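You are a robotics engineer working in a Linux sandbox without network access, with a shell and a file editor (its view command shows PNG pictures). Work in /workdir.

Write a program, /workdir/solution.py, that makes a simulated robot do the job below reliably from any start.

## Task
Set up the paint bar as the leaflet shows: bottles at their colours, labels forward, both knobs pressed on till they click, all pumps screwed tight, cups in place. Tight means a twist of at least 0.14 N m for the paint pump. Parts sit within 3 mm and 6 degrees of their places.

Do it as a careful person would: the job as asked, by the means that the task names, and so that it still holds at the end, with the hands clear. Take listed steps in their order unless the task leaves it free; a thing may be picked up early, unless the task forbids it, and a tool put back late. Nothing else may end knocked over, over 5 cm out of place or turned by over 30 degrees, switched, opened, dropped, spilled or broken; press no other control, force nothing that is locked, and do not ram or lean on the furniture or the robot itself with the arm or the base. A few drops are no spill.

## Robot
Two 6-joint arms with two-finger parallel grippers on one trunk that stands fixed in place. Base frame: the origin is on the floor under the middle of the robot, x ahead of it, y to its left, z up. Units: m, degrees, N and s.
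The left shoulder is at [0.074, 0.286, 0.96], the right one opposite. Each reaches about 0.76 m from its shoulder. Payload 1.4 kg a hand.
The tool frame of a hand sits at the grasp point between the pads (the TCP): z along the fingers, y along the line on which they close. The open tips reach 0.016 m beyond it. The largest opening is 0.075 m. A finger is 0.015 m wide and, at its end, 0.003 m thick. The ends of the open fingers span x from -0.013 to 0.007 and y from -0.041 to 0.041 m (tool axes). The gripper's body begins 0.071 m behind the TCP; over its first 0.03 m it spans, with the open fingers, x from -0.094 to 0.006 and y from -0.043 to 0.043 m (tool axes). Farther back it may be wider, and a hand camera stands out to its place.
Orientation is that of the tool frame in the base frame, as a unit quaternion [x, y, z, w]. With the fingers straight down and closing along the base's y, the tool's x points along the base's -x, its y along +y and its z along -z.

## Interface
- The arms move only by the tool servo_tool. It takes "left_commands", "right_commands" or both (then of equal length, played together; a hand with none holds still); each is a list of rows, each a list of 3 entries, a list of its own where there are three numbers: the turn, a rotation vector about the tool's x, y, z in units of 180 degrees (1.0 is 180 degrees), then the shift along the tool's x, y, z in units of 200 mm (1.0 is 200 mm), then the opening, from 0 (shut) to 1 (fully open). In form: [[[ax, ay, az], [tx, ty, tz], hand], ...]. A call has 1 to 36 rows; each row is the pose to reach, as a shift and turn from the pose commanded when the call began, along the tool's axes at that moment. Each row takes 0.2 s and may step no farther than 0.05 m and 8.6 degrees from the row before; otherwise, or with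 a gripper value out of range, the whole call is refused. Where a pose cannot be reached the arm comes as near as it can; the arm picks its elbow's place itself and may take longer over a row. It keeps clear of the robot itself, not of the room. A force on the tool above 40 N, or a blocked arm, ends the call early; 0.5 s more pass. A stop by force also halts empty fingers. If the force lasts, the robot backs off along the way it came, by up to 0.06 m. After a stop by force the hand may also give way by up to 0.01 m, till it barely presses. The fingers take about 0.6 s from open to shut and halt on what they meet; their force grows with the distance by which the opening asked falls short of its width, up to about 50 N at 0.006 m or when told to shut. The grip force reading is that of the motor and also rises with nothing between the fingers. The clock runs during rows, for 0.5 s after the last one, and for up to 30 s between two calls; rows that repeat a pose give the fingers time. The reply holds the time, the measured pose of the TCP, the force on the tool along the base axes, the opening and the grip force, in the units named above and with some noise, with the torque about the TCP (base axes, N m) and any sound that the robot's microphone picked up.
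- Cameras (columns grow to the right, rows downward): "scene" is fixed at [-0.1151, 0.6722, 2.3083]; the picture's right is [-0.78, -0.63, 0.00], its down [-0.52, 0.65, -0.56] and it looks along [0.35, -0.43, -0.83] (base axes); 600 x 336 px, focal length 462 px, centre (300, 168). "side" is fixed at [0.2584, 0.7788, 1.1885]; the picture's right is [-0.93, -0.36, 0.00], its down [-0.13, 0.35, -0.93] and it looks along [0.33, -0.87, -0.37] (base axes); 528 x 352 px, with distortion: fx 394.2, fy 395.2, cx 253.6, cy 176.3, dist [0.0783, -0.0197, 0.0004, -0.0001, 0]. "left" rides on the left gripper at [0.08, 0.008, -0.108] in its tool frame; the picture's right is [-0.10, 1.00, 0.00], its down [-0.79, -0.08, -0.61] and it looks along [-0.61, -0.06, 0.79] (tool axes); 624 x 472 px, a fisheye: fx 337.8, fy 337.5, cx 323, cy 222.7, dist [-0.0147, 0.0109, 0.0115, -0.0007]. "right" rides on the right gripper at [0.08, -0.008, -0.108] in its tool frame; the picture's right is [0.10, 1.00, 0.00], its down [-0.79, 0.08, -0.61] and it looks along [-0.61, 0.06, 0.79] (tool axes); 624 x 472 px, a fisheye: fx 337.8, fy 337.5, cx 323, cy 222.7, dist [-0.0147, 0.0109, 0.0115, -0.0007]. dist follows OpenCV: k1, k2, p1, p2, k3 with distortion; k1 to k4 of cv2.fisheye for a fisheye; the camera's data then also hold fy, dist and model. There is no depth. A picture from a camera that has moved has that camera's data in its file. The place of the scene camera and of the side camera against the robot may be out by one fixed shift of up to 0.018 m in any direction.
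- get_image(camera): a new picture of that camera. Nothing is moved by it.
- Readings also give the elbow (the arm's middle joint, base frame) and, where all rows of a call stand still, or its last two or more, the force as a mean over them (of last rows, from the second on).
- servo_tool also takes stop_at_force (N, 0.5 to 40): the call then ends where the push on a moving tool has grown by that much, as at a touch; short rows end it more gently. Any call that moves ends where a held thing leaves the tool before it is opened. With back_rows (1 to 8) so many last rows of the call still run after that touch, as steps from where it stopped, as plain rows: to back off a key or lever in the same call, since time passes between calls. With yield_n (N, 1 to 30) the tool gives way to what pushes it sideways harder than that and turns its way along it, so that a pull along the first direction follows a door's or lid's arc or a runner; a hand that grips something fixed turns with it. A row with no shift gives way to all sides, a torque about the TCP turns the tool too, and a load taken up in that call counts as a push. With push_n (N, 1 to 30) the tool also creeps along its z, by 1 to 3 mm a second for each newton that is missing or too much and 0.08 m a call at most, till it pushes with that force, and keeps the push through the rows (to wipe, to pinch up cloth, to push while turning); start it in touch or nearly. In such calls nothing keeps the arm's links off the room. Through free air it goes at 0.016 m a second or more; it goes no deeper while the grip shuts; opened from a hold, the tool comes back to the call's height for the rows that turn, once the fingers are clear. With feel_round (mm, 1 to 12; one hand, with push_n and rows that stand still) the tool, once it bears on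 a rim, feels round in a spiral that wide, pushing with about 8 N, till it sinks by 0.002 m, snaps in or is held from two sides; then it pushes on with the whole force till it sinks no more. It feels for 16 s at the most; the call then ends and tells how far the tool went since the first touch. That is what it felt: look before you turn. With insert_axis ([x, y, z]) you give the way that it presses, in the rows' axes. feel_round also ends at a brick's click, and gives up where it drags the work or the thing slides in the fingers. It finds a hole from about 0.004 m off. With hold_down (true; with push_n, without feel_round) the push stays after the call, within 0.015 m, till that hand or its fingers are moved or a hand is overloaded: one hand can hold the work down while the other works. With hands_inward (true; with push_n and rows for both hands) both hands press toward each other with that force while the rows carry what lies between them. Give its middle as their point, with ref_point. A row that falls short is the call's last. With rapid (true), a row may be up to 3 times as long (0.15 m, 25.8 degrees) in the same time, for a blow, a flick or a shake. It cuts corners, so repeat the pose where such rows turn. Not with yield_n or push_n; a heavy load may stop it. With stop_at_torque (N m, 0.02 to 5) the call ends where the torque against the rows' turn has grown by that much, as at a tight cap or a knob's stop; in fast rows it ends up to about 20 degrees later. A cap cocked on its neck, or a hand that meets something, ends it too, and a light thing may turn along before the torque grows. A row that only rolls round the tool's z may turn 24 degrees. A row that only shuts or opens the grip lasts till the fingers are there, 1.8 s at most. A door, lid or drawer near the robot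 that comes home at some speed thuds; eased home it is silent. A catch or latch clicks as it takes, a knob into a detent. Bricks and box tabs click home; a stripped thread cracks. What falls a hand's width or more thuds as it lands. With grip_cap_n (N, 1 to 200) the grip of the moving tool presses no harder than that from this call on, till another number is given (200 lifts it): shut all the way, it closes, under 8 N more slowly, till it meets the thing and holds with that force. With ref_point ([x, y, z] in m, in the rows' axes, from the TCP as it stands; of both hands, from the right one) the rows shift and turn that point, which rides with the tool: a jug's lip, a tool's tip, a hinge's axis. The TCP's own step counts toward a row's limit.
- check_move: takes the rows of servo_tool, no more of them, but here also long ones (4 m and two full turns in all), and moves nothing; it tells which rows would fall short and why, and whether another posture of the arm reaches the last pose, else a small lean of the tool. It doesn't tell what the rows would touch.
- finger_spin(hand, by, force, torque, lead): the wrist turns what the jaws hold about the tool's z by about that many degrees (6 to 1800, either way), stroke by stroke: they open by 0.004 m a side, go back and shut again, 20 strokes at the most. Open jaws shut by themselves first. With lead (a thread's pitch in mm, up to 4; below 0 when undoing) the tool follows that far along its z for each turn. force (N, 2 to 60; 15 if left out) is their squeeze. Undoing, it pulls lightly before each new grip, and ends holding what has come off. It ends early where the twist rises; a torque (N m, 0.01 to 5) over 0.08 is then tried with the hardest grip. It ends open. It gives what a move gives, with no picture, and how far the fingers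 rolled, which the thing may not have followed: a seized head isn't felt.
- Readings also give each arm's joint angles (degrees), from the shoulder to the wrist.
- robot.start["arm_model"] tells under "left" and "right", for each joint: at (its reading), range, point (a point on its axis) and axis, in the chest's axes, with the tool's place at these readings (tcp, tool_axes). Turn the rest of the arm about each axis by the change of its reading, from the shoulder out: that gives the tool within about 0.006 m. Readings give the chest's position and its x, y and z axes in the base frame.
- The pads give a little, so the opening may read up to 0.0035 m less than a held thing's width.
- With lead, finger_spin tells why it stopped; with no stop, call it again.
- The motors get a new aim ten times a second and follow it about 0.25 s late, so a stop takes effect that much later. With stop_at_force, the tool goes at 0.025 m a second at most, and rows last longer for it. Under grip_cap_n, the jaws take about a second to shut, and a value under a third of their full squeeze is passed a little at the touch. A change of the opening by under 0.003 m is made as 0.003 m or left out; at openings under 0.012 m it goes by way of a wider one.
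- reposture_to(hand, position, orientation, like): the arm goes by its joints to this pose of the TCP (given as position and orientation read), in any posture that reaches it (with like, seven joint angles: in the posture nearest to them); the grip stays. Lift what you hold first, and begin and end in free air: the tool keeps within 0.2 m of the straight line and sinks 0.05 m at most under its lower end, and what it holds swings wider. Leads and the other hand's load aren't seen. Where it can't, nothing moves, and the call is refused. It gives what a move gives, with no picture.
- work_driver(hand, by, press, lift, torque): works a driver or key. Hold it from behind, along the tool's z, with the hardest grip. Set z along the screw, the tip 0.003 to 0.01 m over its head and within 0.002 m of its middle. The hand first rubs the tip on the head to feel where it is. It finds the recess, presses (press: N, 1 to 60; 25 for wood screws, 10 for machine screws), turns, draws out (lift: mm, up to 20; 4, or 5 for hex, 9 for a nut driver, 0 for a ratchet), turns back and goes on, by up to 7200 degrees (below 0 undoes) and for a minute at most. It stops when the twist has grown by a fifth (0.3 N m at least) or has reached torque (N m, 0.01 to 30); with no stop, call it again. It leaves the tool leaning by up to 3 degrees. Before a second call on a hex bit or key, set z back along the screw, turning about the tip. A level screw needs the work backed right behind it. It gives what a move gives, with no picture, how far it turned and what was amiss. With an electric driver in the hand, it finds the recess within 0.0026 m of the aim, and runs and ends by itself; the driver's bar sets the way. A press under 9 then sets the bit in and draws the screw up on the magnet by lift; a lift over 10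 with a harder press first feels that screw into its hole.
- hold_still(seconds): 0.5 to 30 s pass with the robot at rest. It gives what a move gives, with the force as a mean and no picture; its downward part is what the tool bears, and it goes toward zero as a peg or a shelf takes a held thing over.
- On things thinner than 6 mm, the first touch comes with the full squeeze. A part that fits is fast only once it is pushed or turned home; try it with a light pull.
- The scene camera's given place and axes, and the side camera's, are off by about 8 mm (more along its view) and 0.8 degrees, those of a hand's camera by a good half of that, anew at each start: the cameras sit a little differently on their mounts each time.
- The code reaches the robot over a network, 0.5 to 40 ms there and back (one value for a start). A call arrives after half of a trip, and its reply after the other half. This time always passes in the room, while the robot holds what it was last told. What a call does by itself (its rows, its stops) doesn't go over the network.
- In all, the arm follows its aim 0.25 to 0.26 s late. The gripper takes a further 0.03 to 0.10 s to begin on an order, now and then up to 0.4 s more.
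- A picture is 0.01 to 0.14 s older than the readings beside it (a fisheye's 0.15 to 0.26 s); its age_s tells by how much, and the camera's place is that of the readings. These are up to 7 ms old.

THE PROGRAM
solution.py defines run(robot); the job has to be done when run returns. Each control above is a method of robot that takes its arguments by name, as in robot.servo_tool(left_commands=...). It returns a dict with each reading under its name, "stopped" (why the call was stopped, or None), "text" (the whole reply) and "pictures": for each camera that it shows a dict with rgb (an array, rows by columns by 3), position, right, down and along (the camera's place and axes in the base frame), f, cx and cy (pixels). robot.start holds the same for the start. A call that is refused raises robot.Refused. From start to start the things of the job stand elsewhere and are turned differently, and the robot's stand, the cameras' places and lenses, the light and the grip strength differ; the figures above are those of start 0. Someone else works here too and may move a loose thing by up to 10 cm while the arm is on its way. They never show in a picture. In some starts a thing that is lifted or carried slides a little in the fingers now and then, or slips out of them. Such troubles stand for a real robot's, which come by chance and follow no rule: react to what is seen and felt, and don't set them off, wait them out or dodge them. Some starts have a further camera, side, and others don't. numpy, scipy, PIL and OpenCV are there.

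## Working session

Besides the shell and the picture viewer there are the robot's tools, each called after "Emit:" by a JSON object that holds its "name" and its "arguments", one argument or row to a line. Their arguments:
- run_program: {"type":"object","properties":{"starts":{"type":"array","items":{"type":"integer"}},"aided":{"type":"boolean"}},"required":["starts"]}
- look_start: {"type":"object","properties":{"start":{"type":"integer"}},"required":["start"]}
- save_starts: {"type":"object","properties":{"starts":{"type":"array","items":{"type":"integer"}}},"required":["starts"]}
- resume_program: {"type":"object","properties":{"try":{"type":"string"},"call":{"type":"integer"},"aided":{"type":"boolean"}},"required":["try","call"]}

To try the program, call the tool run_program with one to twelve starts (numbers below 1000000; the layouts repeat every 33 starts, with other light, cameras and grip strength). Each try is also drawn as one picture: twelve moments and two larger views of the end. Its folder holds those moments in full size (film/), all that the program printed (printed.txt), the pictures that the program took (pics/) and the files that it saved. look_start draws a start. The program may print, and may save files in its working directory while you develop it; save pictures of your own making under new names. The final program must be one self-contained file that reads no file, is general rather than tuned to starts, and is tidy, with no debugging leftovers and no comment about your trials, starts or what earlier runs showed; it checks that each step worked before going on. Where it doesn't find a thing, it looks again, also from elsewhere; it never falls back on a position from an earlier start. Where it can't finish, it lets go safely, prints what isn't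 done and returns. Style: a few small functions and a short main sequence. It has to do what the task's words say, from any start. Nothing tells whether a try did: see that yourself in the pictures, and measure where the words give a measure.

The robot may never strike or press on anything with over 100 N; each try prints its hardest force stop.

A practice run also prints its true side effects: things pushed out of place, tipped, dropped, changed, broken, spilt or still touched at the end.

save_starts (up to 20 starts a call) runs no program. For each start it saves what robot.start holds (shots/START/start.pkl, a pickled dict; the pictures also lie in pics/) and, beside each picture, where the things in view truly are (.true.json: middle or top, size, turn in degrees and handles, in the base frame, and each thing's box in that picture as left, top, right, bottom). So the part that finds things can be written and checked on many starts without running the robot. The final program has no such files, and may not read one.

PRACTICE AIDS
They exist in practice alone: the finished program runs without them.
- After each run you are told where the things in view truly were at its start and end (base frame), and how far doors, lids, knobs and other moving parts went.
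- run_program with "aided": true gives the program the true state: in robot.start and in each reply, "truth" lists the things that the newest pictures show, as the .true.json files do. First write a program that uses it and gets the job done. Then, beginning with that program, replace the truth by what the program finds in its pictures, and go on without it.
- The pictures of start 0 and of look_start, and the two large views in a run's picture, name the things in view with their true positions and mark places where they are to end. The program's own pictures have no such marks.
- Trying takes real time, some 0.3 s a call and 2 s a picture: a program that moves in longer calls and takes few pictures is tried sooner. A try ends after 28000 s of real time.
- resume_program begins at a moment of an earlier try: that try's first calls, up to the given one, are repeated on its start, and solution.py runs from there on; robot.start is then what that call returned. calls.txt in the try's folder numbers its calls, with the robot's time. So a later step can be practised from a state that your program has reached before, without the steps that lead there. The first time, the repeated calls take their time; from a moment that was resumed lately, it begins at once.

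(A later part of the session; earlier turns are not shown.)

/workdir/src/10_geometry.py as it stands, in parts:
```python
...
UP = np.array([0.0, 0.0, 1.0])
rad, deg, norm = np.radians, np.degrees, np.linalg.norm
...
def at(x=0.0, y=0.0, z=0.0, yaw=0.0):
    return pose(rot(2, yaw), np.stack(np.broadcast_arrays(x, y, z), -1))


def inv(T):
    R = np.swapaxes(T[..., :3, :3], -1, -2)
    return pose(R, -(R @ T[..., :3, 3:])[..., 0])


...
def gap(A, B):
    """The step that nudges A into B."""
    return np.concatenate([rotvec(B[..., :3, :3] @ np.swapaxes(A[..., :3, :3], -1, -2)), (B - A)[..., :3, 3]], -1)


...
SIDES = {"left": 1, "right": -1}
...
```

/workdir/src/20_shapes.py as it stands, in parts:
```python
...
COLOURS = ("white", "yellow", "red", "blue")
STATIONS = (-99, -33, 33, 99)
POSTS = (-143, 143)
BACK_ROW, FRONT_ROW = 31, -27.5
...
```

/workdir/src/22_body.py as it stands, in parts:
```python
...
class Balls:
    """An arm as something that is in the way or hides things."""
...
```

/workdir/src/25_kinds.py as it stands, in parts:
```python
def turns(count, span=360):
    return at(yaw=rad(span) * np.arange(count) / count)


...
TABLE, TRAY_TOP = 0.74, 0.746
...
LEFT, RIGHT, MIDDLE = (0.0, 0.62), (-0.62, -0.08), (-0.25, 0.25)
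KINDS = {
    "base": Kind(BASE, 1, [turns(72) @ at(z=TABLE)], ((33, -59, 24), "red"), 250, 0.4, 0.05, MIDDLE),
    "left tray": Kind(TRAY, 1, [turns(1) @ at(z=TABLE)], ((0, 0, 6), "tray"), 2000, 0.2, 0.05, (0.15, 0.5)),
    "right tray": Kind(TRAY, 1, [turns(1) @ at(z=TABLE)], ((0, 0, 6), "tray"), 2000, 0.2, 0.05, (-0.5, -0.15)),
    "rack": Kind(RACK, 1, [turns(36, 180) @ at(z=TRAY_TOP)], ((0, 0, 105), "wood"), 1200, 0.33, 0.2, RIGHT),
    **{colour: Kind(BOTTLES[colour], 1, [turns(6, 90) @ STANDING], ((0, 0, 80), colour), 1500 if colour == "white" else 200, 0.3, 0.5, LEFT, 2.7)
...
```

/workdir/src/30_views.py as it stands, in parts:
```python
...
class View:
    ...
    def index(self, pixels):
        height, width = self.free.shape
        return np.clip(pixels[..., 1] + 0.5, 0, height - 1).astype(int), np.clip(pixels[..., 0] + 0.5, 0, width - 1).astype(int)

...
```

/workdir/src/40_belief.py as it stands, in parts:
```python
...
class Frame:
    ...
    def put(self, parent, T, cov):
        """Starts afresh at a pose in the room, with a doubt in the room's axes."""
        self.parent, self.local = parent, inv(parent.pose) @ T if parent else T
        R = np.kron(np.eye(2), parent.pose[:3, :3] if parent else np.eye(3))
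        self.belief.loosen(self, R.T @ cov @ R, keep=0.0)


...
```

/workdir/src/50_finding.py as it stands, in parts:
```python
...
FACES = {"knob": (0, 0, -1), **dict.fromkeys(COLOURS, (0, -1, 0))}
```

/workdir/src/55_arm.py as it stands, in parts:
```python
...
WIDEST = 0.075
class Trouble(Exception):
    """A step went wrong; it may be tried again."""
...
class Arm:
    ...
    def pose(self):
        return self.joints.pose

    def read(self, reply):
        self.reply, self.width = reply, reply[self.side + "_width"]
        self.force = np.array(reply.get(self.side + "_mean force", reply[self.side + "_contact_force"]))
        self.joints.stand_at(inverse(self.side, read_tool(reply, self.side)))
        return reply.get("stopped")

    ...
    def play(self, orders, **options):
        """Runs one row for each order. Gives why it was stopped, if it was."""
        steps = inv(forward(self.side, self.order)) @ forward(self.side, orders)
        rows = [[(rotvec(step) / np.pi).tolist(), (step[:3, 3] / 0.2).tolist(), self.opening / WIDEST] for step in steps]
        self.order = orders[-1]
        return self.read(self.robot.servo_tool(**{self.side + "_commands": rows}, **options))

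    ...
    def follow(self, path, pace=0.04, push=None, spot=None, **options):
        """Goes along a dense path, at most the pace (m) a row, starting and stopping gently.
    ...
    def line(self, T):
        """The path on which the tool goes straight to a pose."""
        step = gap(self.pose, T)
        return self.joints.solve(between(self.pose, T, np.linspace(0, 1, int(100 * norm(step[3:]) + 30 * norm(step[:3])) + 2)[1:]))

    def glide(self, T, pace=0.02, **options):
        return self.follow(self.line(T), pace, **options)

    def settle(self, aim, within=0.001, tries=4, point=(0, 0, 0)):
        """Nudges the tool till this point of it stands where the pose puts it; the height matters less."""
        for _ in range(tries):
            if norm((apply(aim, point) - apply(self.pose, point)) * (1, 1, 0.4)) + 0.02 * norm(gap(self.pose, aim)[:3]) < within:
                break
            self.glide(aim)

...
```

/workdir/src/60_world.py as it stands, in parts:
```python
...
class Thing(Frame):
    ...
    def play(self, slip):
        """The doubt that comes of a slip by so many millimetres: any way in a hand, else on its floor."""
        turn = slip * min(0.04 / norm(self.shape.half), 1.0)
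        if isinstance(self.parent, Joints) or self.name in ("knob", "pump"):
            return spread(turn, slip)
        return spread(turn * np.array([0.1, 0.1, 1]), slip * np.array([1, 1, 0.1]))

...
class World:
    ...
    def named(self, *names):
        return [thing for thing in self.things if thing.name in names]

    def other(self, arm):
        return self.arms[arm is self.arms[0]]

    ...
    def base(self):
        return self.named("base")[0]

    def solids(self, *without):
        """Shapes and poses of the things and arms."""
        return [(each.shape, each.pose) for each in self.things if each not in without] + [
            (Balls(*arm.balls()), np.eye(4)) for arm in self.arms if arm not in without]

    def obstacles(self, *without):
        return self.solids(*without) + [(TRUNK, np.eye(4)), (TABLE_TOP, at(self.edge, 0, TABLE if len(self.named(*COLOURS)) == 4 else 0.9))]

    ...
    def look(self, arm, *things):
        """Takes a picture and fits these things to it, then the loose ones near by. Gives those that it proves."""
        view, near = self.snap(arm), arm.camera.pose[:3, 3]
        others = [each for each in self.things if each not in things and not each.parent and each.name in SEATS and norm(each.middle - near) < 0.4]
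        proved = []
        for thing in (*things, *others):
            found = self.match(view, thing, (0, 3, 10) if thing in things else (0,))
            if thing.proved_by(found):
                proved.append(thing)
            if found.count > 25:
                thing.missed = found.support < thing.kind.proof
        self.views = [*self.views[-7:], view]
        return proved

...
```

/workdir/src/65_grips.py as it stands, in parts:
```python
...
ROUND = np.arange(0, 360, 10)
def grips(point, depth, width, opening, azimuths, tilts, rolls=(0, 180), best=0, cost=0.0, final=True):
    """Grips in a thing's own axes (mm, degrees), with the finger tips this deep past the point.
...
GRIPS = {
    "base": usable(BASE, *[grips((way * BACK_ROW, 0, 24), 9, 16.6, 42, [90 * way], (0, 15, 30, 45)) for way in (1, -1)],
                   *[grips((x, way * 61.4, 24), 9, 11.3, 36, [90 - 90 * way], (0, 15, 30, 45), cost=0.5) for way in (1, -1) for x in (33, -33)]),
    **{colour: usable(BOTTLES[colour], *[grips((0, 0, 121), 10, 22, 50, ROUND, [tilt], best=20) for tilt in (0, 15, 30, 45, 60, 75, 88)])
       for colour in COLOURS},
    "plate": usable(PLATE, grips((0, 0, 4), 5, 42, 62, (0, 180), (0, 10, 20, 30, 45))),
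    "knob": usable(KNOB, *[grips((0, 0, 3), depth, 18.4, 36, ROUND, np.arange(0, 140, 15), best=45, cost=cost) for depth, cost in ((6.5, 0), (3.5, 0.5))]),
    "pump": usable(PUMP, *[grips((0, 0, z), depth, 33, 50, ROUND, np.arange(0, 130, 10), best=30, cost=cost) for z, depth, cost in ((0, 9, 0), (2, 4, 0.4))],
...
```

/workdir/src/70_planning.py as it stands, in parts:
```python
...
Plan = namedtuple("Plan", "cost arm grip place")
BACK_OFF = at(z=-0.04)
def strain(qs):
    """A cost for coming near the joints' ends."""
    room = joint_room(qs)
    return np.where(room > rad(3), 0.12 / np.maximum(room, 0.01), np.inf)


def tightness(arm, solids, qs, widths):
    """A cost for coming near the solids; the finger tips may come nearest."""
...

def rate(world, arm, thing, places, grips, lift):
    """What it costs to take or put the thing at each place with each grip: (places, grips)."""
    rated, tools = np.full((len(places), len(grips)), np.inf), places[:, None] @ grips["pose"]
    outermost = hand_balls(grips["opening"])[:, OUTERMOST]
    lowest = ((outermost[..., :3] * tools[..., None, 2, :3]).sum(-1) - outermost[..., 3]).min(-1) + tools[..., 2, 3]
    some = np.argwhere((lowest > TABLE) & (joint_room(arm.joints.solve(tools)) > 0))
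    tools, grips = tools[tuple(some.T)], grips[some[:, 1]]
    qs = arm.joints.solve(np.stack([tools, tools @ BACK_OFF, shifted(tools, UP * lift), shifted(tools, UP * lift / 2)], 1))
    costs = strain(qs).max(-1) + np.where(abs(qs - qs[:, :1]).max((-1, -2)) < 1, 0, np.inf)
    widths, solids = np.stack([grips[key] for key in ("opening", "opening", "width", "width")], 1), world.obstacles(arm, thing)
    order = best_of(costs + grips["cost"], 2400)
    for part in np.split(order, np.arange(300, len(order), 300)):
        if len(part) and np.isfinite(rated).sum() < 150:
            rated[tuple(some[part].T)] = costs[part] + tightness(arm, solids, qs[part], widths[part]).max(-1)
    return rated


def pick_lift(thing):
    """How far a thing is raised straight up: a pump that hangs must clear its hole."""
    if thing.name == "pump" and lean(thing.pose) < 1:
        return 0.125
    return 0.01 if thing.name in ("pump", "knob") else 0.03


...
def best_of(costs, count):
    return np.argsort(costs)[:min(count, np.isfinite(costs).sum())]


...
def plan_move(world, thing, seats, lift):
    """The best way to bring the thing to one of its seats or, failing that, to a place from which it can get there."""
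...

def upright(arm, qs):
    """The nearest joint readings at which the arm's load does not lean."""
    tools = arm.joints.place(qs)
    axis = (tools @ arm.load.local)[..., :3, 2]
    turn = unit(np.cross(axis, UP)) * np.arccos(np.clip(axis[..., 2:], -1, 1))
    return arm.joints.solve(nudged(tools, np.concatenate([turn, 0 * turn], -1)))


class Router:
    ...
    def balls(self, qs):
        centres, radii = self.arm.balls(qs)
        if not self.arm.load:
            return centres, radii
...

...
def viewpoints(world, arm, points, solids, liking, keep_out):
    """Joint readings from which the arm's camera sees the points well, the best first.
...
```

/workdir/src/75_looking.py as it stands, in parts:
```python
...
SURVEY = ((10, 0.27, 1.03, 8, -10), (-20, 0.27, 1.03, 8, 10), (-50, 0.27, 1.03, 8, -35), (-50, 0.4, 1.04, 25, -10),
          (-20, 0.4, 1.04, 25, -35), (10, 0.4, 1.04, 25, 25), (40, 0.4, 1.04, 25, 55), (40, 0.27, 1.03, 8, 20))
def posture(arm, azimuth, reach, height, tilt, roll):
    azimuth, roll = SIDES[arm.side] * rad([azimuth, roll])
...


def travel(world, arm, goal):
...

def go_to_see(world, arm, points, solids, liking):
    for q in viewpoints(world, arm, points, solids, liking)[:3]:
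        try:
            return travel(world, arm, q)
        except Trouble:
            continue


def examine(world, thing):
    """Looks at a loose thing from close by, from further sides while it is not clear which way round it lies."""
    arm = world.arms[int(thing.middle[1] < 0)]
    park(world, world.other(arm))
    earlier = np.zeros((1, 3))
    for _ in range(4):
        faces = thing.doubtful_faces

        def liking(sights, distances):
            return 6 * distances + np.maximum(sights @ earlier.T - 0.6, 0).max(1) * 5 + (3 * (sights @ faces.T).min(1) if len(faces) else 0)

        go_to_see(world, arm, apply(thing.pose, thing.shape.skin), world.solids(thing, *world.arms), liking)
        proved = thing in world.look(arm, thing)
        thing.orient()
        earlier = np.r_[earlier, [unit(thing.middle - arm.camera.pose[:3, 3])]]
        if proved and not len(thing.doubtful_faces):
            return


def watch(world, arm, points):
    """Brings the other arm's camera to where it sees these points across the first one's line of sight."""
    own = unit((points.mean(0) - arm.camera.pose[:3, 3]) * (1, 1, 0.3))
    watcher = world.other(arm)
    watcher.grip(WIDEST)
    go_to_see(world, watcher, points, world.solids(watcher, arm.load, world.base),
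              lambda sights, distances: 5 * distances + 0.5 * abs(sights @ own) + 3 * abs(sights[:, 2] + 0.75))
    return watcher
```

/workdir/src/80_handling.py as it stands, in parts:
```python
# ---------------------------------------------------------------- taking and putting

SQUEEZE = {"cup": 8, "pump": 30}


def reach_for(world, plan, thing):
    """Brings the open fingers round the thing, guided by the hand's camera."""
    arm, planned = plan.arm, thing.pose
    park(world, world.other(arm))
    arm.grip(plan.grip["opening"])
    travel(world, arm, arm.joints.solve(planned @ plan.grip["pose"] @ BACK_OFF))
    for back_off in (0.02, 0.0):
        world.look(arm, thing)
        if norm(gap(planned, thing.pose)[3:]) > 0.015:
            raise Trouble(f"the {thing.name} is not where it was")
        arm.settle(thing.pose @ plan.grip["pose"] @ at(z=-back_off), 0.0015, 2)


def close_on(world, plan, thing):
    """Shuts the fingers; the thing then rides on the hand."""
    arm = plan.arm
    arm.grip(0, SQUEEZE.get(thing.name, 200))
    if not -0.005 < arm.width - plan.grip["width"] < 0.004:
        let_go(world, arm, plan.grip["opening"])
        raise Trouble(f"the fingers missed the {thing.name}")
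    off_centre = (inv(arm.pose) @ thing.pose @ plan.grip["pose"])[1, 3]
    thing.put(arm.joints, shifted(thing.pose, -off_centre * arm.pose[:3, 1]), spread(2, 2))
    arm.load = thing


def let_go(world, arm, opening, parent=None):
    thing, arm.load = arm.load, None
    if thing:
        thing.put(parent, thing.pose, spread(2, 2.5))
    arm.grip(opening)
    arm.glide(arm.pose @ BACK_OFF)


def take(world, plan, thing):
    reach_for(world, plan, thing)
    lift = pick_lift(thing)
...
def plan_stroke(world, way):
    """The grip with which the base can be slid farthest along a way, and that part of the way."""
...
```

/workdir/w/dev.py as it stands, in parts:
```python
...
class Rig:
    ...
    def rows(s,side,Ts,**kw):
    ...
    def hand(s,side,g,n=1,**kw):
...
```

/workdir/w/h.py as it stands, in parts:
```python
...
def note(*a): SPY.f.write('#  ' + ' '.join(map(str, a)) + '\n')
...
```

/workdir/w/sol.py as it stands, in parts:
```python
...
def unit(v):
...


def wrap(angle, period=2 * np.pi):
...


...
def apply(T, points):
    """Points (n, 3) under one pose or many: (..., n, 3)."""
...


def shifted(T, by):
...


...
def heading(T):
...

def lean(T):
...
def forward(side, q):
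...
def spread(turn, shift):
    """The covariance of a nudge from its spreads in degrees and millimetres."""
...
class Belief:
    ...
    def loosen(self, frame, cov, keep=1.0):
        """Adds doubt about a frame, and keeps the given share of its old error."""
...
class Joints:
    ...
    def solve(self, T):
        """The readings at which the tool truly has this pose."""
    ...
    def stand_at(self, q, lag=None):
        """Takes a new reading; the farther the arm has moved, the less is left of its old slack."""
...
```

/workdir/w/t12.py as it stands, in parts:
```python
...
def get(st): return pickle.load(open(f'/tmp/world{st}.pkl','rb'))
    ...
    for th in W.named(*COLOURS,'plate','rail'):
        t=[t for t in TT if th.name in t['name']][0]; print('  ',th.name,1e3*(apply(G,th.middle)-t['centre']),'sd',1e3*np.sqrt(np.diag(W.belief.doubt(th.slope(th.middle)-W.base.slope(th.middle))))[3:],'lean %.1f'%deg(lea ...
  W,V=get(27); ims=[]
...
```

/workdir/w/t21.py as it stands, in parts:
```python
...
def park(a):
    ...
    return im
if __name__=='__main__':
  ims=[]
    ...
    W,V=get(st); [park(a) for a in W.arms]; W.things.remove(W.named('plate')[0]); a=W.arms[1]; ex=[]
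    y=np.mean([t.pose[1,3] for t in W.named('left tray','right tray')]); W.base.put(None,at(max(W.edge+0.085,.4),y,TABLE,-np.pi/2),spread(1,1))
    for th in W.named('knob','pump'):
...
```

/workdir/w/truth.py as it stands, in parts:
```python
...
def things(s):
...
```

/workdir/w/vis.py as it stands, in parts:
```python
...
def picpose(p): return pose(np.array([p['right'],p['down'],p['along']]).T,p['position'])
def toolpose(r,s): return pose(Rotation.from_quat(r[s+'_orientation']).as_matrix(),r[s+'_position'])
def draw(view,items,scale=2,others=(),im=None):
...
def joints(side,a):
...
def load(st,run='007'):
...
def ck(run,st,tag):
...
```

View /workdir/w/a.png

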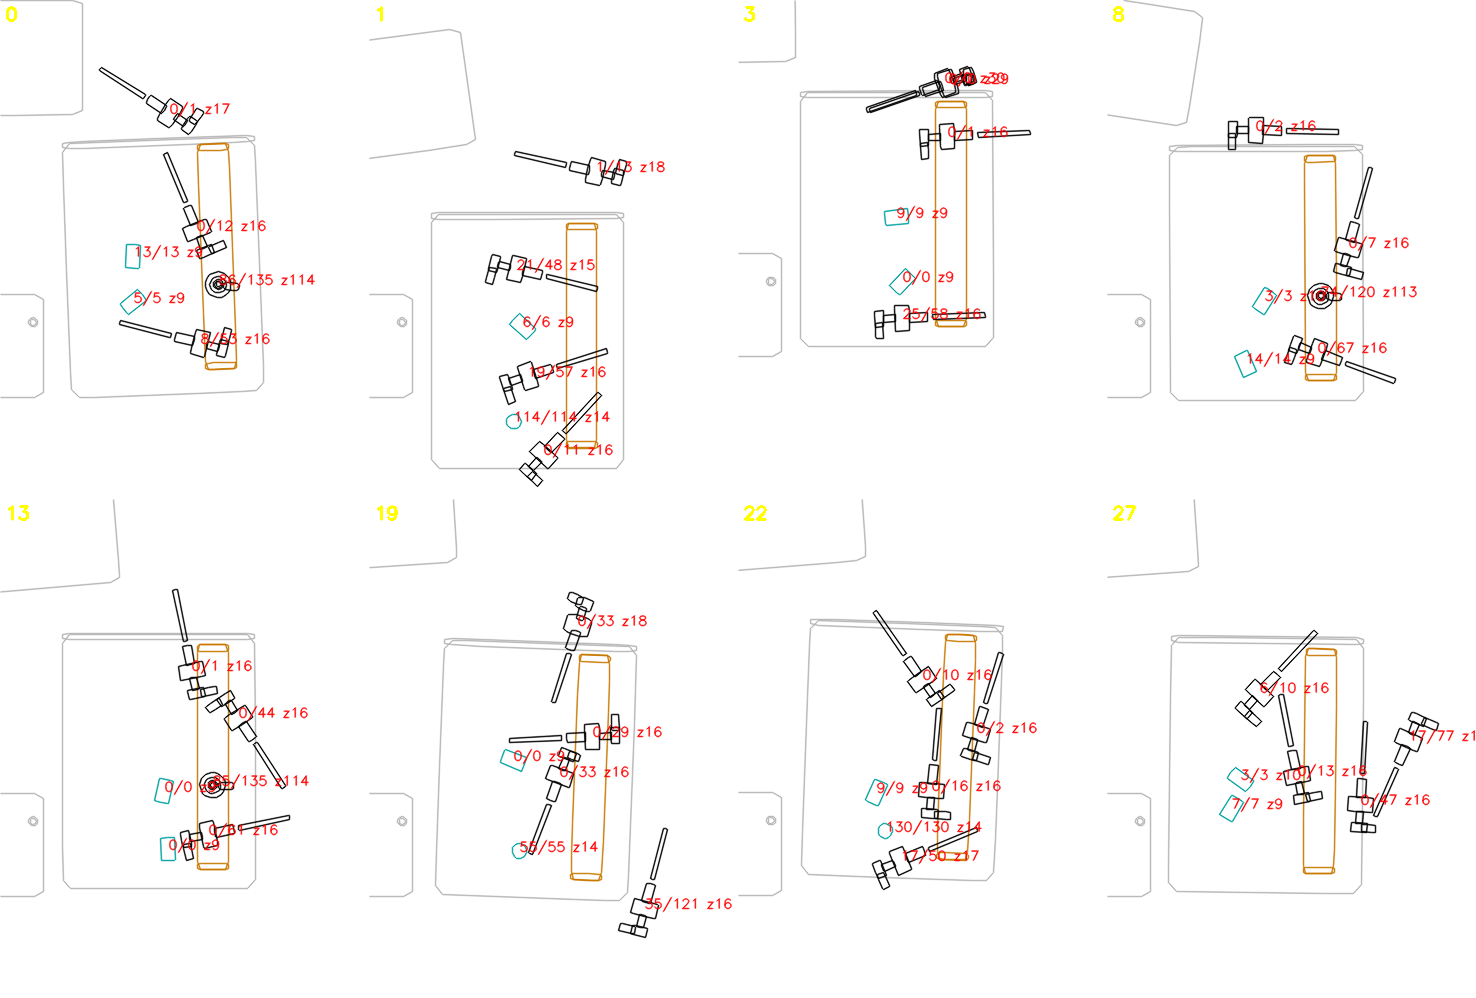

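```bash
cd /workdir/w; cat > t31.py <<'E'
from t21 import *
from collections import Counter
def why(W,a,th,G,lift):
    tools=th.pose@G['pose']; qs=a.joints.solve(np.stack([tools, tools @ BACK_OFF, shifted(tools, UP * lift)],1)); ok=np.isfinite(strain(qs).max(-1))
    names=[t.name for t in W.things if t is not th]+['arm','trunk','table']; S=W.obstacles(a,th); C=Counter(); widths=np.stack([G[k] for k in('opening','opening','width')],1)
    bad={}
    for n,s in zip(names,S): bad[n]=bad.get(n,False)|~np.isfinite(tightness(a,[s],qs[ok],widths[ok]).max(-1))
    for k in range(ok.sum()): C[' '.join(n for n in bad if bad[n][k])]+=1
    print(th.name,th.pose[:3,3],'reach',ok.sum(),C.most_common(7))
if __name__=='__main__':
  for st in (13,19,3,8,0):
    W,V=get(st); [park(a) for a in W.arms]; W.things.remove(W.named('plate')[0]); a=W.arms[1]
    y=np.mean([t.pose[1,3] for t in W.named('left tray','right tray')]); W.base.put(None,at(max(W.edge+0.085,.4),y,TABLE,-np.pi/2),spread(1,1))
    for th in W.named('knob','pump'):
        G=GRIPS[th.name]; c=rate(W,a,th,th.pose[None],G,pick_lift(th))[0]
        if np.isfinite(c).sum()<3: print(st,end=' '); why(W,a,th,G,0.01); print('     tray z',W.named('right tray')[0].pose[2,3]*1e3, 'lean %.1f'%deg(lean(th.pose)))
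E
python t31.py
```

```text
13 knob [ 0.47 -0.14  0.76] reach 152 [('right tray rack pump table', 55), ('base right tray table', 22), ('right tray table', 21), ('right tray rack pump', 19), ('right tray', 11), ('rack pump', 10), ('right tray pump table', 4)]
     tray z 740.3456141149654 lean 88.7
13 knob [ 0.39 -0.15  0.76] reach 132 [('right tray rack pump table', 37), ('right tray rack pump', 23), ('right tray pump', 15), ('rack pump', 14), ('right tray pump table', 12), ('right tray table', 11), ('right tray trunk table', 9)]
     tray z 740.3456141149654 lean 89.4
13 pump [ 0.63 -0.18  0.76] reach 271 [('right tray rack pump table', 92), ('rack pump', 35), ('right tray rack pump', 29), ('right tray pump table', 27), ('right tray rack knob pump table', 24), ('right tray knob pump table', 18), ('right tray knob table', 15)]
     tray z 740.3456141149654 lean 89.5
19 knob [ 0.51 -0.38  0.76] reach 202 [('right tray rack pump table', 32), ('base right tray table', 31), ('right tray rack pump', 23), ('rack pump', 22), ('right tray rack table', 14), ('right tray rack knob pump table', 12), ('right tray pump', 12)]
     tray z 740.3140374691745 lean 92.3
3 knob [ 0.48 -0.39  0.76] reach 152 [('right tray rack pump table', 48), ('base right tray table', 28), ('right tray pump table', 19), ('right tray rack', 18), ('rack', 10), ('right tray rack pump', 8), ('right tray', 7)]
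     tray z 740.4068070705603 lean 87.3
3 pump [ 0.67 -0.45  0.76] reach 376 [('right tray rack table', 91), ('rack', 59), ('right tray rack knob pump table', 39), ('right tray rack', 39), ('right tray rack knob table', 38), ('right tray rack pump table', 34), ('base right tray knob table', 26)]
     tray z 740.4068070705603 lean 89.7
3 pump [ 0.74 -0.45  0.77] reach 419 [('right tray rack knob pump table', 78), ('rack pump', 71), ('right tray rack pump table', 66), ('right tray rack pump', 64), ('pump', 27), ('base right tray knob pump table', 26), ('base right tray pump table', 22)]
     tray z 740.4068070705603 lean 95.6
3 pump [ 0.74 -0.45  0.77] reach 413 [('right tray rack knob pump table', 81), ('rack pump', 73), ('right tray rack pump', 67), ('right tray rack pump table', 63), ('pump', 26), ('base right tray knob pump table', 25), ('base right tray pump table', 22)]
     tray z 740.4068070705603 lean 94.6
8 pump [ 0.68 -0.38  0.76] reach 499 [('right tray rack pump table', 146), ('right tray rack table', 118), ('right tray table', 51), ('right tray rack', 43), ('base right tray leaflet table', 42), ('right tray rack knob pump table', 31), ('base right tray table', 31)]
     tray z 740.4574357812528 lean 88.4
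0 pump [ 0.7  -0.41  0.76] reach 480 [('right tray rack pump table', 226), ('base right tray leaflet table', 45), ('right tray rack knob pump table', 31), ('right tray knob pump table', 26), ('right tray rack table', 22), ('right tray pump table', 21), ('base right tray leaflet pump table', 15)]
     tray z 740.3981749773169 lean 84.0
```

```bash
cd /workdir; python - <<'E'
def sub(f,a,b):
    s=open(f).read(); assert s.count(a)==1,(f,a,s.count(a)); open(f,'w').write(s.replace(a,b))
def between(f,a,b,new):
    s=open(f).read(); i=s.index(a); j=s.index(b,i) if b else len(s); open(f,'w').write(s[:i]+new+s[j:])
sub('src/65_grips.py','for depth, cost in ((6.5, 0), (3.5, 0.5))]),','''for depth, cost in ((6.5, 0), (3.5, 0.5))],
                   grips((0, 0, 0), 5, 29, 44, ROUND, [90], (90, 270), best=90, cost=1, final=False)),''')
sub('src/25_kinds.py','250, 0.4, 0.05, MIDDLE),','250, 0.4, 0.05, MIDDLE, 6.0),')
sub('src/60_world.py','thing.missed = found.support < thing.kind.proof','thing.missed = found.support < 0.6 * thing.kind.proof')
f='src/70_planning.py'
sub(f,'def rate(world, arm, thing, places, grips, lift):\n    """What it costs to take or put the thing at each place with each grip: (places, grips)."""','def rate(world, arm, thing, places, grips, lift, enough=150):\n    """What it costs to take or put the thing at each place with each grip, till enough ways are found: (places, grips)."""')
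sub(f,'np.isfinite(rated).sum() < 150','np.isfinite(rated).sum() < enough')
sub(f,'''def upright(arm''','''def plan_stroke(world, thing, grips, way, lift):
    """The grip with which the thing can be moved farthest along a way from where it is, and that part of the way."""
    best = Plan(np.inf, None, None, None)
    for arm in world.arms:
        some = grips[best_of(rate(world, arm, thing, thing.pose[None], grips, lift)[0], 60)]
        costs = rate(world, arm, thing, way, some, 0.01, np.inf)
        costs[1:][abs(np.diff(arm.joints.solve(way[:, None] @ some["pose"]), axis=0)).max(-1) > 0.4] = np.inf
        for grip, column in zip(some, costs.T):
            count = np.cumprod(column < 4).sum()
            if count > 1 and (cost := len(way) - count + grip["cost"] + column[:count].mean()) < best.cost:
                best = Plan(cost, arm, grip, way[:count])
    return best


def upright(arm''')
f='src/75_looking.py'
between(f,'def go_to_see','def examine','''def go_to_see(world, arm, points, solids, liking, keep_out=()):
    for q in viewpoints(world, arm, points, solids, liking, keep_out)[:3]:
        try:
            return travel(world, arm, q)
        except Trouble:
            continue


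''')
between(f,'def watch',None,'''def watch(world, arm, points, tools):
    """Brings the other arm's camera to where it sees these points across the first one's line of sight,
    and leaves that one room for these poses."""
    own = unit((points.mean(0) - arm.camera.pose[:3, 3]) * (1, 1, 0.3))
    watcher = world.other(arm)
    watcher.grip(WIDEST)
    go_to_see(world, watcher, points, world.solids(watcher, arm.load, world.base),
              lambda sights, distances: 5 * distances + 0.5 * abs(sights @ own) + 3 * abs(sights[:, 2] + 0.7),
              [(Balls(*arm.balls(q)), np.eye(4)) for q in arm.joints.solve(tools)])
    return watcher


''')
open('src/68_seats.py','w').write('''# Where each thing belongs on the base: its poses there, how far it sinks into its seat, its foot,
# and for a thing that is hooked in by a corner, that corner (in the base's axes).
Seat = namedtuple("Seat", "name poses depth foot corner", defaults=[0.0, None])
POCKET_FLOOR, RECESS_FLOOR = 0.008, 0.016
STATION_XS, POST_XS = np.array(STATIONS) / 1e3, np.array(POSTS) / 1e3
SEATS = (
    *[Seat(colour, at([x], BACK_ROW / 1e3, POCKET_FLOOR), 0.024 - POCKET_FLOOR, corner=(0.024, -0.024)) for colour, x in zip(COLOURS, STATION_XS)],
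    Seat("plate", at(0, BACK_ROW / 1e3, 0.1175) @ turns(2), 0.0335),
    *[Seat("knob", at(x, BACK_ROW / 1e3, 0.1405) @ turns(36), 0.025, -0.0145) for x in POST_XS],
    *[Seat("pump", at(x, BACK_ROW / 1e3, 0.146) @ turns(36), 0.107, -0.1075) for x in STATION_XS],
    Seat("rail", at(0, FRONT_ROW / 1e3, RECESS_FLOOR) @ turns(2), 0.024 - RECESS_FLOOR, corner=(0.13, -0.023)),
    *[Seat("cup", at(x, FRONT_ROW / 1e3, RECESS_FLOOR + 0.008) @ turns(12), 0.008) for x in STATION_XS[::-1]],
)
PARTS = {seat.name for seat in SEATS}


''')
s=open('src/60_world.py').read().replace(' in SEATS',' in PARTS'); open('src/60_world.py','w').write(s)
open('src/80_handling.py','w').write('''# ---------------------------------------------------------------- taking and putting

SQUEEZE = {"cup": 8, "pump": 30}


def reach_for(world, plan, thing):
    """Brings the open fingers round the thing, guided by the hand's camera."""
    arm, planned = plan.arm, thing.pose
    park(world, world.other(arm))
    arm.grip(plan.grip["opening"])
    travel(world, arm, arm.joints.solve(planned @ plan.grip["pose"] @ BACK_OFF))
    for back_off in (0.02, 0.0):
        world.look(arm, thing)
        if thing.missed or norm(gap(planned, thing.pose)[3:]) > 0.015:
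            raise Trouble(f"the {thing.name} is not where it was")
        arm.settle(thing.pose @ plan.grip["pose"] @ at(z=-back_off), 0.0015, 2)


def close_on(world, plan, thing):
    """Shuts the fingers; the thing then rides on the hand."""
    arm = plan.arm
    arm.grip(0, SQUEEZE.get(thing.name, 200))
    if not -0.005 < arm.width - plan.grip["width"] < 0.004:
        let_go(world, arm, plan.grip["opening"])
        raise Trouble(f"the fingers missed the {thing.name}")
    off_centre = (inv(arm.pose) @ thing.pose @ plan.grip["pose"])[1, 3]
    thing.put(arm.joints, shifted(thing.pose, -off_centre * arm.pose[:3, 1]), thing.play(2) + spread(1, 1))
    arm.load = thing


def let_go(world, arm, opening, parent=None):
    thing, arm.load = arm.load, None
    if thing:
        thing.put(parent, thing.pose, thing.play(2))
    arm.grip(opening)
    arm.glide(arm.pose @ BACK_OFF)


def take(world, plan, thing):
    reach_for(world, plan, thing)
    lift = pick_lift(thing)
    close_on(world, plan, thing)
    plan.arm.glide(shifted(plan.arm.pose, UP * lift))
    world.look(plan.arm, thing)


def set_down(world, arm, place, opening):
    travel(world, arm, arm.joints.solve(shifted(place, UP * 0.03) @ inv(arm.load.local)))
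    world.look(arm, arm.load)
    arm.glide(shifted(place, UP * 0.005) @ inv(arm.load.local))
    arm.glide(place @ inv(arm.load.local), 0.006, -UP * (arm.load.kind.weight + 0.5))
    let_go(world, arm, opening)


def fetch(world, thing, seat):
    """Takes the thing with a grip that can seat it, laying it down on the way if need be. Gives the plan."""
    for _ in range(4):
        if len(thing.doubtful_faces) or thing.name in ("knob", "pump"):
            examine(world, thing)
        plan, final = plan_move(world, thing, world.base.pose @ seat.poses, seat.depth + HOVER)
        if not plan.arm:
            raise Trouble(f"there is no way to take the {thing.name}")
        place = inv(world.base.pose) @ plan.place
        take(world, plan, thing)
        if final:
            return plan._replace(place=place)
        set_down(world, plan.arm, plan.place, plan.grip["opening"])
    raise Trouble(f"there is no way to seat the {thing.name}")


# ---------------------------------------------------------------- seating

HOVER = 0.012


def over(world, arm, place, height, beside=(0, 0)):
    """The tool's pose that holds the load this high over its place on the base."""
    return world.base.pose @ shifted(place, (*beside, height)) @ inv(arm.load.local)


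def height_over(world, thing, place):
    return (inv(world.base.pose) @ thing.pose)[2, 3] - place[2, 3]


def line_up(world, arm, place, height):
    """Holds the load this high over its place, as both cameras see it."""
    world.belief.loosen(arm.load, arm.load.play(1.5))
    world.belief.loosen(world.base, world.base.play(0.7))
    for _ in range(3):
        arm.settle(over(world, arm, place, height), 0.002, 2)
        for eye in (arm, world.other(arm)):
            world.look(eye, world.base, arm.load)
        step = gap(arm.pose, over(world, arm, place, height))
        if norm(step[3:]) + 0.1 * norm(step[:3]) < 0.004:
            break


def hook_in(world, arm, place, seat):
    """Tips the load so that one corner dips into the seat, and draws it into the seat's corner, twisting a little."""
    corner, way = place[:3, 3] + (*seat.corner, 0), np.sign(seat.corner)
    spot, rim = apply(arm.load.local @ inv(place), corner), seat.depth

    def tipped(twist):
        turn = Rotation.from_rotvec([-0.002 / seat.corner[1], 0.002 / seat.corner[0], twist * 0.0008 / seat.corner[0]])
        return at(*corner) @ pose(turn.as_matrix()) @ at(*-corner) @ place

    arm.settle(over(world, arm, tipped(0), rim + 0.003, -0.0025 * way), 0.0012, 3, spot)
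    arm.glide(over(world, arm, tipped(0), rim - 0.005, -0.0025 * way), 0.004, -UP, spot)
    for twist in (0, 1, -1, 2, -2):
        arm.glide(over(world, arm, tipped(twist), rim - 0.007), 0.004, world.base.pose[:3, :3] @ (*way, -1), spot)
        sunk = rim - (apply(inv(world.base.pose) @ arm.pose, spot) - corner)[2]
        note('hook', twist, 'sunk %.1f' % (1e3 * sunk), 1e3 * (apply(inv(world.base.pose) @ arm.pose, spot) - corner))
        if sunk > 0.0065:
            return True
    return False


# Where to try beside the spot at which a seat is seen.
PECKS = [(0, 0)] + [radius * np.array([np.cos(angle), np.sin(angle)]) for radius in (0.0015, 0.003) for angle in rad([0, 180, 90, 270]) + 300 * radius]


def peck_in(world, arm, place, seat):
    """Dips the load's foot into its seat; where it lands on the rim, it tries beside."""
    spot, rim = apply(arm.load.local, (0, 0, seat.foot)), seat.depth
    for beside in PECKS:
        arm.settle(over(world, arm, place, rim + 0.003, beside), 0.0007, 4, spot)
        arm.glide(over(world, arm, place, rim - 0.007, beside), 0.004, -0.5 * UP, spot)
        note('peck', 1e3 * np.array(beside), 'sunk %.1f' % (1e3 * (rim - height_over(world, arm.load, place))))
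        if height_over(world, arm.load, place) < rim - 0.004:
            return True
        arm.glide(over(world, arm, place, rim + 0.004, beside))
    return False


def insert(world, plan, seat):
    """Brings the load over its seat and lowers it in, under the other hand's eye."""
    arm, place, thing = plan.arm, plan.place, plan.arm.load
    travel(world, arm, arm.joints.solve(over(world, arm, place, seat.depth + HOVER)))
    low = over(world, arm, place, 0)
    points = apply(thing.pose, thing.shape.skin)
    watcher = watch(world, arm, points, np.array([low, low @ BACK_OFF]))
    for _ in range(3):
        line_up(world, arm, place, seat.depth + 0.006)
        if (hook_in if seat.corner else peck_in)(world, arm, place, seat):
            arm.glide(over(world, arm, place, 0), 0.006, -UP * (thing.kind.weight + 1))
            return watcher
        arm.glide(over(world, arm, place, seat.depth + 0.006))
    raise Trouble(f"the {thing.name} does not go into its seat")


# ---------------------------------------------------------------- the base

CARRY = 0.025


def base_goal(world):
    """Near the robot, midway between the trays, with its front towards the robot."""
    trays = [tray.pose[1, 3] for tray in world.named("left tray", "right tray")]
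    return at(max(world.edge + 0.085, 0.40), np.mean(trays) if len(trays) == 2 else world.base.pose[1, 3], TABLE, -np.pi / 2)


def base_way(start, goal, turn):
    """The poses of the base as it is drawn to the goal's place and then turned by this angle, just off the table."""
    shift = (goal - start)[:3, 3] * (1, 1, 0)
    drawn = shifted(start, np.linspace(0 * shift, shift, int(100 * norm(shift)) + 2) + UP * CARRY)
    return np.r_[drawn, drawn[-1] @ at(yaw=np.linspace(0, turn, int(12 * abs(turn)) + 2)[1:])]


def place_base(world):
    """Sets the base where both arms can work on it."""
    base = world.base
    for _ in range(8):
        goal = base_goal(world)
        turn = wrap(heading(goal) - heading(base.pose))
        if norm((goal - base.pose)[:2, 3]) < 0.02 and abs(turn) < rad(7):
            return
        park(world, *world.arms)
        ways = [base_way(base.pose, goal, each) for each in (turn, turn - np.sign(turn) * 2 * np.pi)]
        plan = min((plan_stroke(world, base, GRIPS["base"], way, CARRY) for way in ways), key=lambda plan: plan.cost)
        if not plan.arm:
            raise Trouble("the base is out of reach")
        arm = plan.arm
        reach_for(world, plan, base)
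        close_on(world, plan, base)
        arm.settle(shifted(arm.pose, UP * CARRY), 0.003, 2)
        world.look(arm, base)
        note('base lean %.1f z %.1f' % (deg(lean(base.pose)), 1e3 * base.pose[2, 3]))
        arm.follow(arm.joints.solve(plan.place @ inv(base.local)), 0.02)
        place = shifted(plan.place[-1], -UP * CARRY)
        arm.glide(place @ inv(base.local), 0.008)
        arm.glide(place @ inv(base.local), 0.008, -UP * base.kind.weight)
        let_go(world, arm, plan.grip["opening"])
        base.put(None, at(*base.pose[:2, 3], TABLE, heading(base.pose)), base.play(4))
        world.look(arm, base)


''')
E
cat > w/dry.py <<'E'
# kinematic dry run, no pictures
from t12 import *
import vis
class Dry:
    def __init__(s,W): s.W=W; s.t=0; s.n=0; s.st={a.side:[forward(a.side,a.joints.q),a.width] for a in W.arms}; s.width=None
    def reply(s):
        r={'stopped':None}
        for k,(T,w) in s.st.items(): r.update({k+'_position':T[:3,3],k+'_orientation':Rotation.from_matrix(T[:3,:3]).as_quat(),k+'_width':w,k+'_contact_force':[0,0,0]})
        return r
    def servo_tool(s,**k):
        for side in SIDES:
            if rows:=k.get(side+'_commands'):
                assert len(rows)<=36; P=np.array([np.eye(4)]+[pose(Rotation.from_rotvec(np.pi*np.array(r[0])).as_matrix(),0.2*np.array(r[1])) for r in rows]); g=gap(P[:-1],P[1:])
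                assert norm(g[:,:3],axis=1).max()<rad(8.6) and norm(g[:,3:],axis=1).max()<0.05,(deg(norm(g[:,:3],axis=1).max()),norm(g[:,3:],axis=1).max())
                s.st[side]=[s.st[side][0]@P[-1],rows[-1][2]*WIDEST or s.width]; s.t+=0.5+0.2*len(rows); s.n+=1
        return s.reply()
vis.STIFFNESS=vis.STIFFNESS*1e3; vis.SLACK=vis.SLACK*1e-3; vis.note=lambda *a:0
def dry(st):
    W=get(st)[0] if isinstance(st,int) else ck(*st); R=Dry(W)
    for a in W.arms: a.robot=R; a.order,a.slack,a.trim=a.joints.q,np.zeros(6),np.zeros(6)
    for t in W.things: t.kind=KINDS[t.name]; t.shape=t.kind.shape; t.missed=False
    def look(arm,*things):
        R.t+=0.7
        for t in things:
            if t.name in FACES: t.signs=np.eye(len(t.signs))[0]*2
        return list(things)
    W.look=look; return W,R
_reach=reach_for
def reach_for(world,plan,thing):
    plan.arm.robot.width=plan.grip['width']; OUT.append('%s:%s%.1f/t%d/w%d'%(thing.name[:2],plan.arm.side[0],plan.cost,deg(np.arccos(-(thing.pose@plan.grip['pose'])[2,2])),1e3*plan.grip['width'])); _reach(world,plan,thing)
vis.reach_for=reach_for; OUT=[]
if __name__=='__main__':
    for st in map(int,sys.argv[1:]):
        W,R=dry(st); t=time.time(); OUT.clear()
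        try: place_base(W)
        except Trouble as e: OUT.append(str(e).upper())
        for seat in SEATS:
            try:
                th=[x for x in W.named(seat.name) if not x.parent]
                if not th: continue
                th=min(th,key=lambda x:x.pose[0,3]); plan=fetch(W,th,seat); OUT[-1]+='>%d'%deg(np.arccos(-(plan.place@plan.grip['pose'])[2,2])); insert(W,plan,seat); let_go(W,plan.arm,plan.grip['opening'],W.base)
            except Trouble as e:
                OUT.append(str(e).upper()); th.put(W.base,W.base.pose@seat.poses[0],spread(1,1))
                for a in W.arms: a.load=None; a.joints.stand_at(posture(a,*SURVEY[-1])); a.order=a.joints.q; R.st[a.side][0]=forward(a.side,a.order)
        print(st,' '.join(OUT),'| sim %.0f s, %d calls, cpu %.0f'%(R.t,R.n,time.time()-t),flush=True)
E
cd w; (python dry.py 0 1 3 8 > /tmp/o1 2>&1 & python dry.py 13 19 22 27 > /tmp/o2 2>&1; wait); cat /tmp/o1 /tmp/o2
```

```text
Traceback (most recent call last):
  File "/workdir/w/dry.py", line 35, in <module>
    try: place_base(W)
         ~~~~~~~~~~^^^
  File "<string>", line 1692, in place_base
TypeError: Arm.glide() takes from 2 to 3 positional arguments but 4 were given
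Traceback (most recent call last):
  File "/workdir/w/dry.py", line 35, in <module>
    try: place_base(W)
         ~~~~~~~~~~^^^
  File "<string>", line 1692, in place_base
TypeError: Arm.glide() takes from 2 to 3 positional arguments but 4 were given
```

```bash
cd /workdir; python - <<'E'
f='src/55_arm.py'; s=open(f).read()
s=s.replace('''def glide(self, T, pace=0.02, **options):
        return self.follow(self.line(T), pace, **options)''','''def glide(self, T, pace=0.02, push=None, spot=None, **options):
        return self.follow(self.line(T), pace, push, spot, **options)'''); open(f,'w').write(s)
E
cd w; (python dry.py 0 1 3 8 > /tmp/o1 2>&1 & python dry.py 13 19 22 27 > /tmp/o2 2>&1; wait); cat /tmp/o1 /tmp/o2
```

```text
0 ba:r1.1/t29/w16 wh:l2.3/t75/w22 wh:l2.1/t59/w22>59 ye:l2.0/t45/w22>45 re:l3.0/t75/w22>75 bl:l2.5/t60/w22>59 pl:r4.0/t10/w42>10 kn:r3.1/t27/w18>59 kn:r3.2/t10/w29 kn:r2.9/t45/w18>45 pu:r2.6/t13/w12 pu:r2.6/t20/w33>70 pu:r1.8/t30/w33>29 pu:r3.2/t31/w12 pu:r3.5/t30/w33>59 pu:r3.3/t47/w18 pu:r4.0/t8/w12 pu:r2.2/t50/w33>40 ra:l1.5/t15/w46 ra:l1.5/t14/w46 ra:l1.8/t0/w32 ra:l1.5/t14/w46 THERE IS NO WAY TO SEAT THE RAIL cu:r2.5/t7/w1>8 cu:l1.3/t8/w1 cu:l2.0/t7/w1>8 cu:l1.4/t9/w1>8 cu:l1.3/t10/w1>8 | sim 879 s, 470 calls, cpu 19
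1 ba:r0.9/t14/w16 wh:l2.8/t45/w22>45 ye:l1.4/t15/w22 ye:l1.5/t29/w22>29 re:l1.5/t29/w22 re:l1.4/t29/w22>29 bl:l1.4/t30/w22 bl:l2.7/t29/w22>29 THERE IS NO WAY TO TAKE THE PLATE kn:r2.4/t47/w18>45 kn:r3.1/t1/w18 kn:r2.4/t30/w18>59 pu:r4.2/t36/w6 pu:r2.5/t20/w33>70 pu:r2.5/t19/w33>70 pu:r2.4/t19/w33>70 pu:r3.2/t18/w6 pu:r2.4/t10/w18 pu:r2.7/t40/w33>50 ra:l4.2/t12/w6>15 cu:l1.3/t7/w1 cu:l1.7/t7/w1>8 cu:l1.5/t8/w1>8 cu:l1.4/t7/w1>8 cu:l1.3/t8/w1>8 | sim 796 s, 432 calls, cpu 23
3 ba:r1.0/t0/w16 wh:l1.9/t44/w22 wh:l1.6/t29/w22>29 ye:l4.0/t60/w22>59 re:l2.5/t75/w22 re:r2.8/t45/w22>45 bl:l2.1/t44/w22 bl:l3.6/t59/w22>59 THERE IS NO WAY TO TAKE THE PLATE kn:r3.6/t3/w29 kn:r2.9/t9/w29 kn:r2.6/t9/w29 kn:r4.0/t10/w18>90 kn:r5.8/t11/w18 kn:r2.1/t44/w18>45 pu:r2.4/t19/w33>70 THERE IS NO WAY TO TAKE THE PUMP THERE IS NO WAY TO TAKE THE PUMP pu:r4.1/t31/w6 pu:r2.7/t30/w33>59 THERE IS NO WAY TO TAKE THE RAIL cu:l1.3/t9/w1 cu:l1.3/t7/w1 cu:l1.3/t7/w1 cu:l1.3/t7/w1 THERE IS NO WAY TO SEAT THE CUP cu:l2.5/t9/w1>8 cu:l1.4/t10/w1>8 cu:l1.3/t9/w1>8 | sim 728 s, 411 calls, cpu 16
8 ba:r0.8/t0/w16 wh:l2.1/t45/w22>45 ye:l4.3/t60/w22>59 re:l4.2/t75/w22>75 bl:l2.0/t45/w22 bl:l2.2/t44/w22>45 THERE IS NO WAY TO TAKE THE PLATE kn:r2.9/t30/w18>59 kn:r3.2/t40/w18>45 pu:r3.1/t16/w21 pu:r2.5/t20/w33>70 pu:r1.8/t30/w33>29 pu:r5.3/t47/w6 pu:r2.8/t38/w18 pu:r2.5/t30/w33>59 THERE IS NO WAY TO TAKE THE PUMP ra:l2.1/t0/w6 ra:l1.5/t0/w46 ra:l1.5/t14/w46 ra:l1.5/t14/w46 THERE IS NO WAY TO SEAT THE RAIL cu:l1.3/t8/w1 cu:l1.3/t7/w1 cu:l1.4/t7/w1 cu:l1.3/t7/w1 THERE IS NO WAY TO SEAT THE CUP cu:l1.7/t8/w1>8 cu:l1.4/t9/w1>8 cu:l1.3/t9/w1>8 | sim 730 s, 407 calls, cpu 16
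13 ba:l0.7/t0/w16 wh:l1.8/t45/w22>45 ye:l1.8/t30/w22>29 re:l2.3/t59/w22 re:l1.6/t29/w22>29 bl:l3.4/t74/w22>75 THERE IS NO WAY TO TAKE THE PLATE kn:r3.0/t10/w29 kn:r3.9/t0/w18>90 THERE IS NO WAY TO TAKE THE KNOB pu:r2.8/t9/w6 pu:r2.0/t17/w12 pu:r4.6/t22/w33>70 pu:r2.3/t60/w33>59 pu:r2.9/t43/w12 pu:r2.7/t10/w33>80 pu:r5.0/t56/w6 pu:r4.8/t36/w33>59 ra:l1.5/t14/w46 ra:l3.8/t14/w6>15 cu:l1.3/t8/w1 cu:l1.5/t7/w1>8 cu:l1.3/t9/w1>8 cu:l1.4/t9/w1>8 | sim 746 s, 402 calls, cpu 28
19 ba:r0.8/t0/w16 wh:l2.3/t45/w22>45 ye:l1.9/t45/w22>45 re:l2.1/t44/w22>45 bl:l2.8/t60/w22>59 THERE IS NO WAY TO TAKE THE PLATE kn:r2.4/t30/w18>29 kn:r4.9/t9/w29 kn:r2.3/t29/w18>59 pu:r2.2/t21/w12 pu:r3.1/t20/w33>70 pu:r4.3/t43/w6 pu:r3.2/t31/w21 pu:r4.3/t0/w6 pu:r2.8/t31/w12 THERE IS NO WAY TO SEAT THE PUMP pu:r3.4/t24/w21 pu:r2.7/t20/w33>70 THERE IS NO WAY TO TAKE THE PUMP ra:l2.1/t0/w6 ra:l1.5/t14/w46 ra:l1.5/t14/w46 ra:l1.6/t14/w46 THERE IS NO WAY TO SEAT THE RAIL cu:l1.3/t7/w1 cu:l1.3/t7/w1 cu:l1.3/t8/w1 cu:l1.3/t7/w1 THERE IS NO WAY TO SEAT THE CUP cu:l2.0/t8/w1>8 cu:l1.4/t9/w1>8 cu:l1.3/t9/w1>8 | sim 760 s, 440 calls, cpu 20
22 ba:r1.1/t29/w16 wh:l3.1/t60/w22>59 ye:l1.8/t30/w22 ye:l1.6/t29/w22>29 re:l2.0/t44/w22>45 bl:l2.2/t45/w22 bl:l2.5/t44/w22>45 THERE IS NO WAY TO TAKE THE PLATE kn:r1.9/t31/w18>29 kn:r2.2/t42/w18>45 pu:r2.8/t30/w33>59 pu:r2.9/t38/w6 pu:r2.6/t41/w33>50 pu:r6.5/t57/w6 pu:r2.6/t38/w18 pu:r2.3/t38/w18 pu:r3.2/t20/w33>70 pu:r3.5/t44/w18 pu:r2.8/t50/w33>40 ra:l1.7/t14/w46 ra:l1.6/t14/w46 ra:l1.5/t14/w46 ra:l1.5/t14/w46 THERE IS NO WAY TO SEAT THE RAIL cu:l1.5/t8/w1 cu:l1.3/t7/w1 cu:l1.3/t7/w1 cu:l1.5/t8/w1 THERE IS NO WAY TO SEAT THE CUP cu:l1.7/t8/w1>8 cu:l1.4/t9/w1>8 cu:l1.3/t9/w1>8 | sim 836 s, 472 calls, cpu 23
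27 ba:l1.1/t29/w16 wh:l1.6/t30/w22>29 ye:l3.6/t60/w22>59 re:l2.1/t60/w22 re:l1.5/t29/w22>29 bl:l1.6/t29/w22 bl:l1.7/t44/w22>45 THERE IS NO WAY TO TAKE THE PLATE kn:r5.4/t2/w18>90 kn:r4.7/t22/w18>75 pu:r2.1/t26/w12 pu:r2.6/t41/w33 pu:l2.3/t36/w12 pu:l2.3/t36/w12 THERE IS NO WAY TO SEAT THE PUMP pu:r3.6/t44/w6 pu:l2.5/t36/w12 pu:l2.4/t36/w12 pu:l2.4/t36/w12 THERE IS NO WAY TO SEAT THE PUMP pu:r4.1/t9/w6 pu:r5.7/t50/w6 pu:r2.6/t10/w33>80 pu:r3.2/t40/w33>50 ra:l1.9/t0/w6 ra:l3.8/t14/w6>15 cu:l1.3/t9/w1 cu:l2.5/t8/w1>8 cu:l1.4/t9/w1>8 cu:l1.3/t10/w1>8 cu:l1.3/t9/w1>8 | sim 844 s, 470 calls, cpu 29
```

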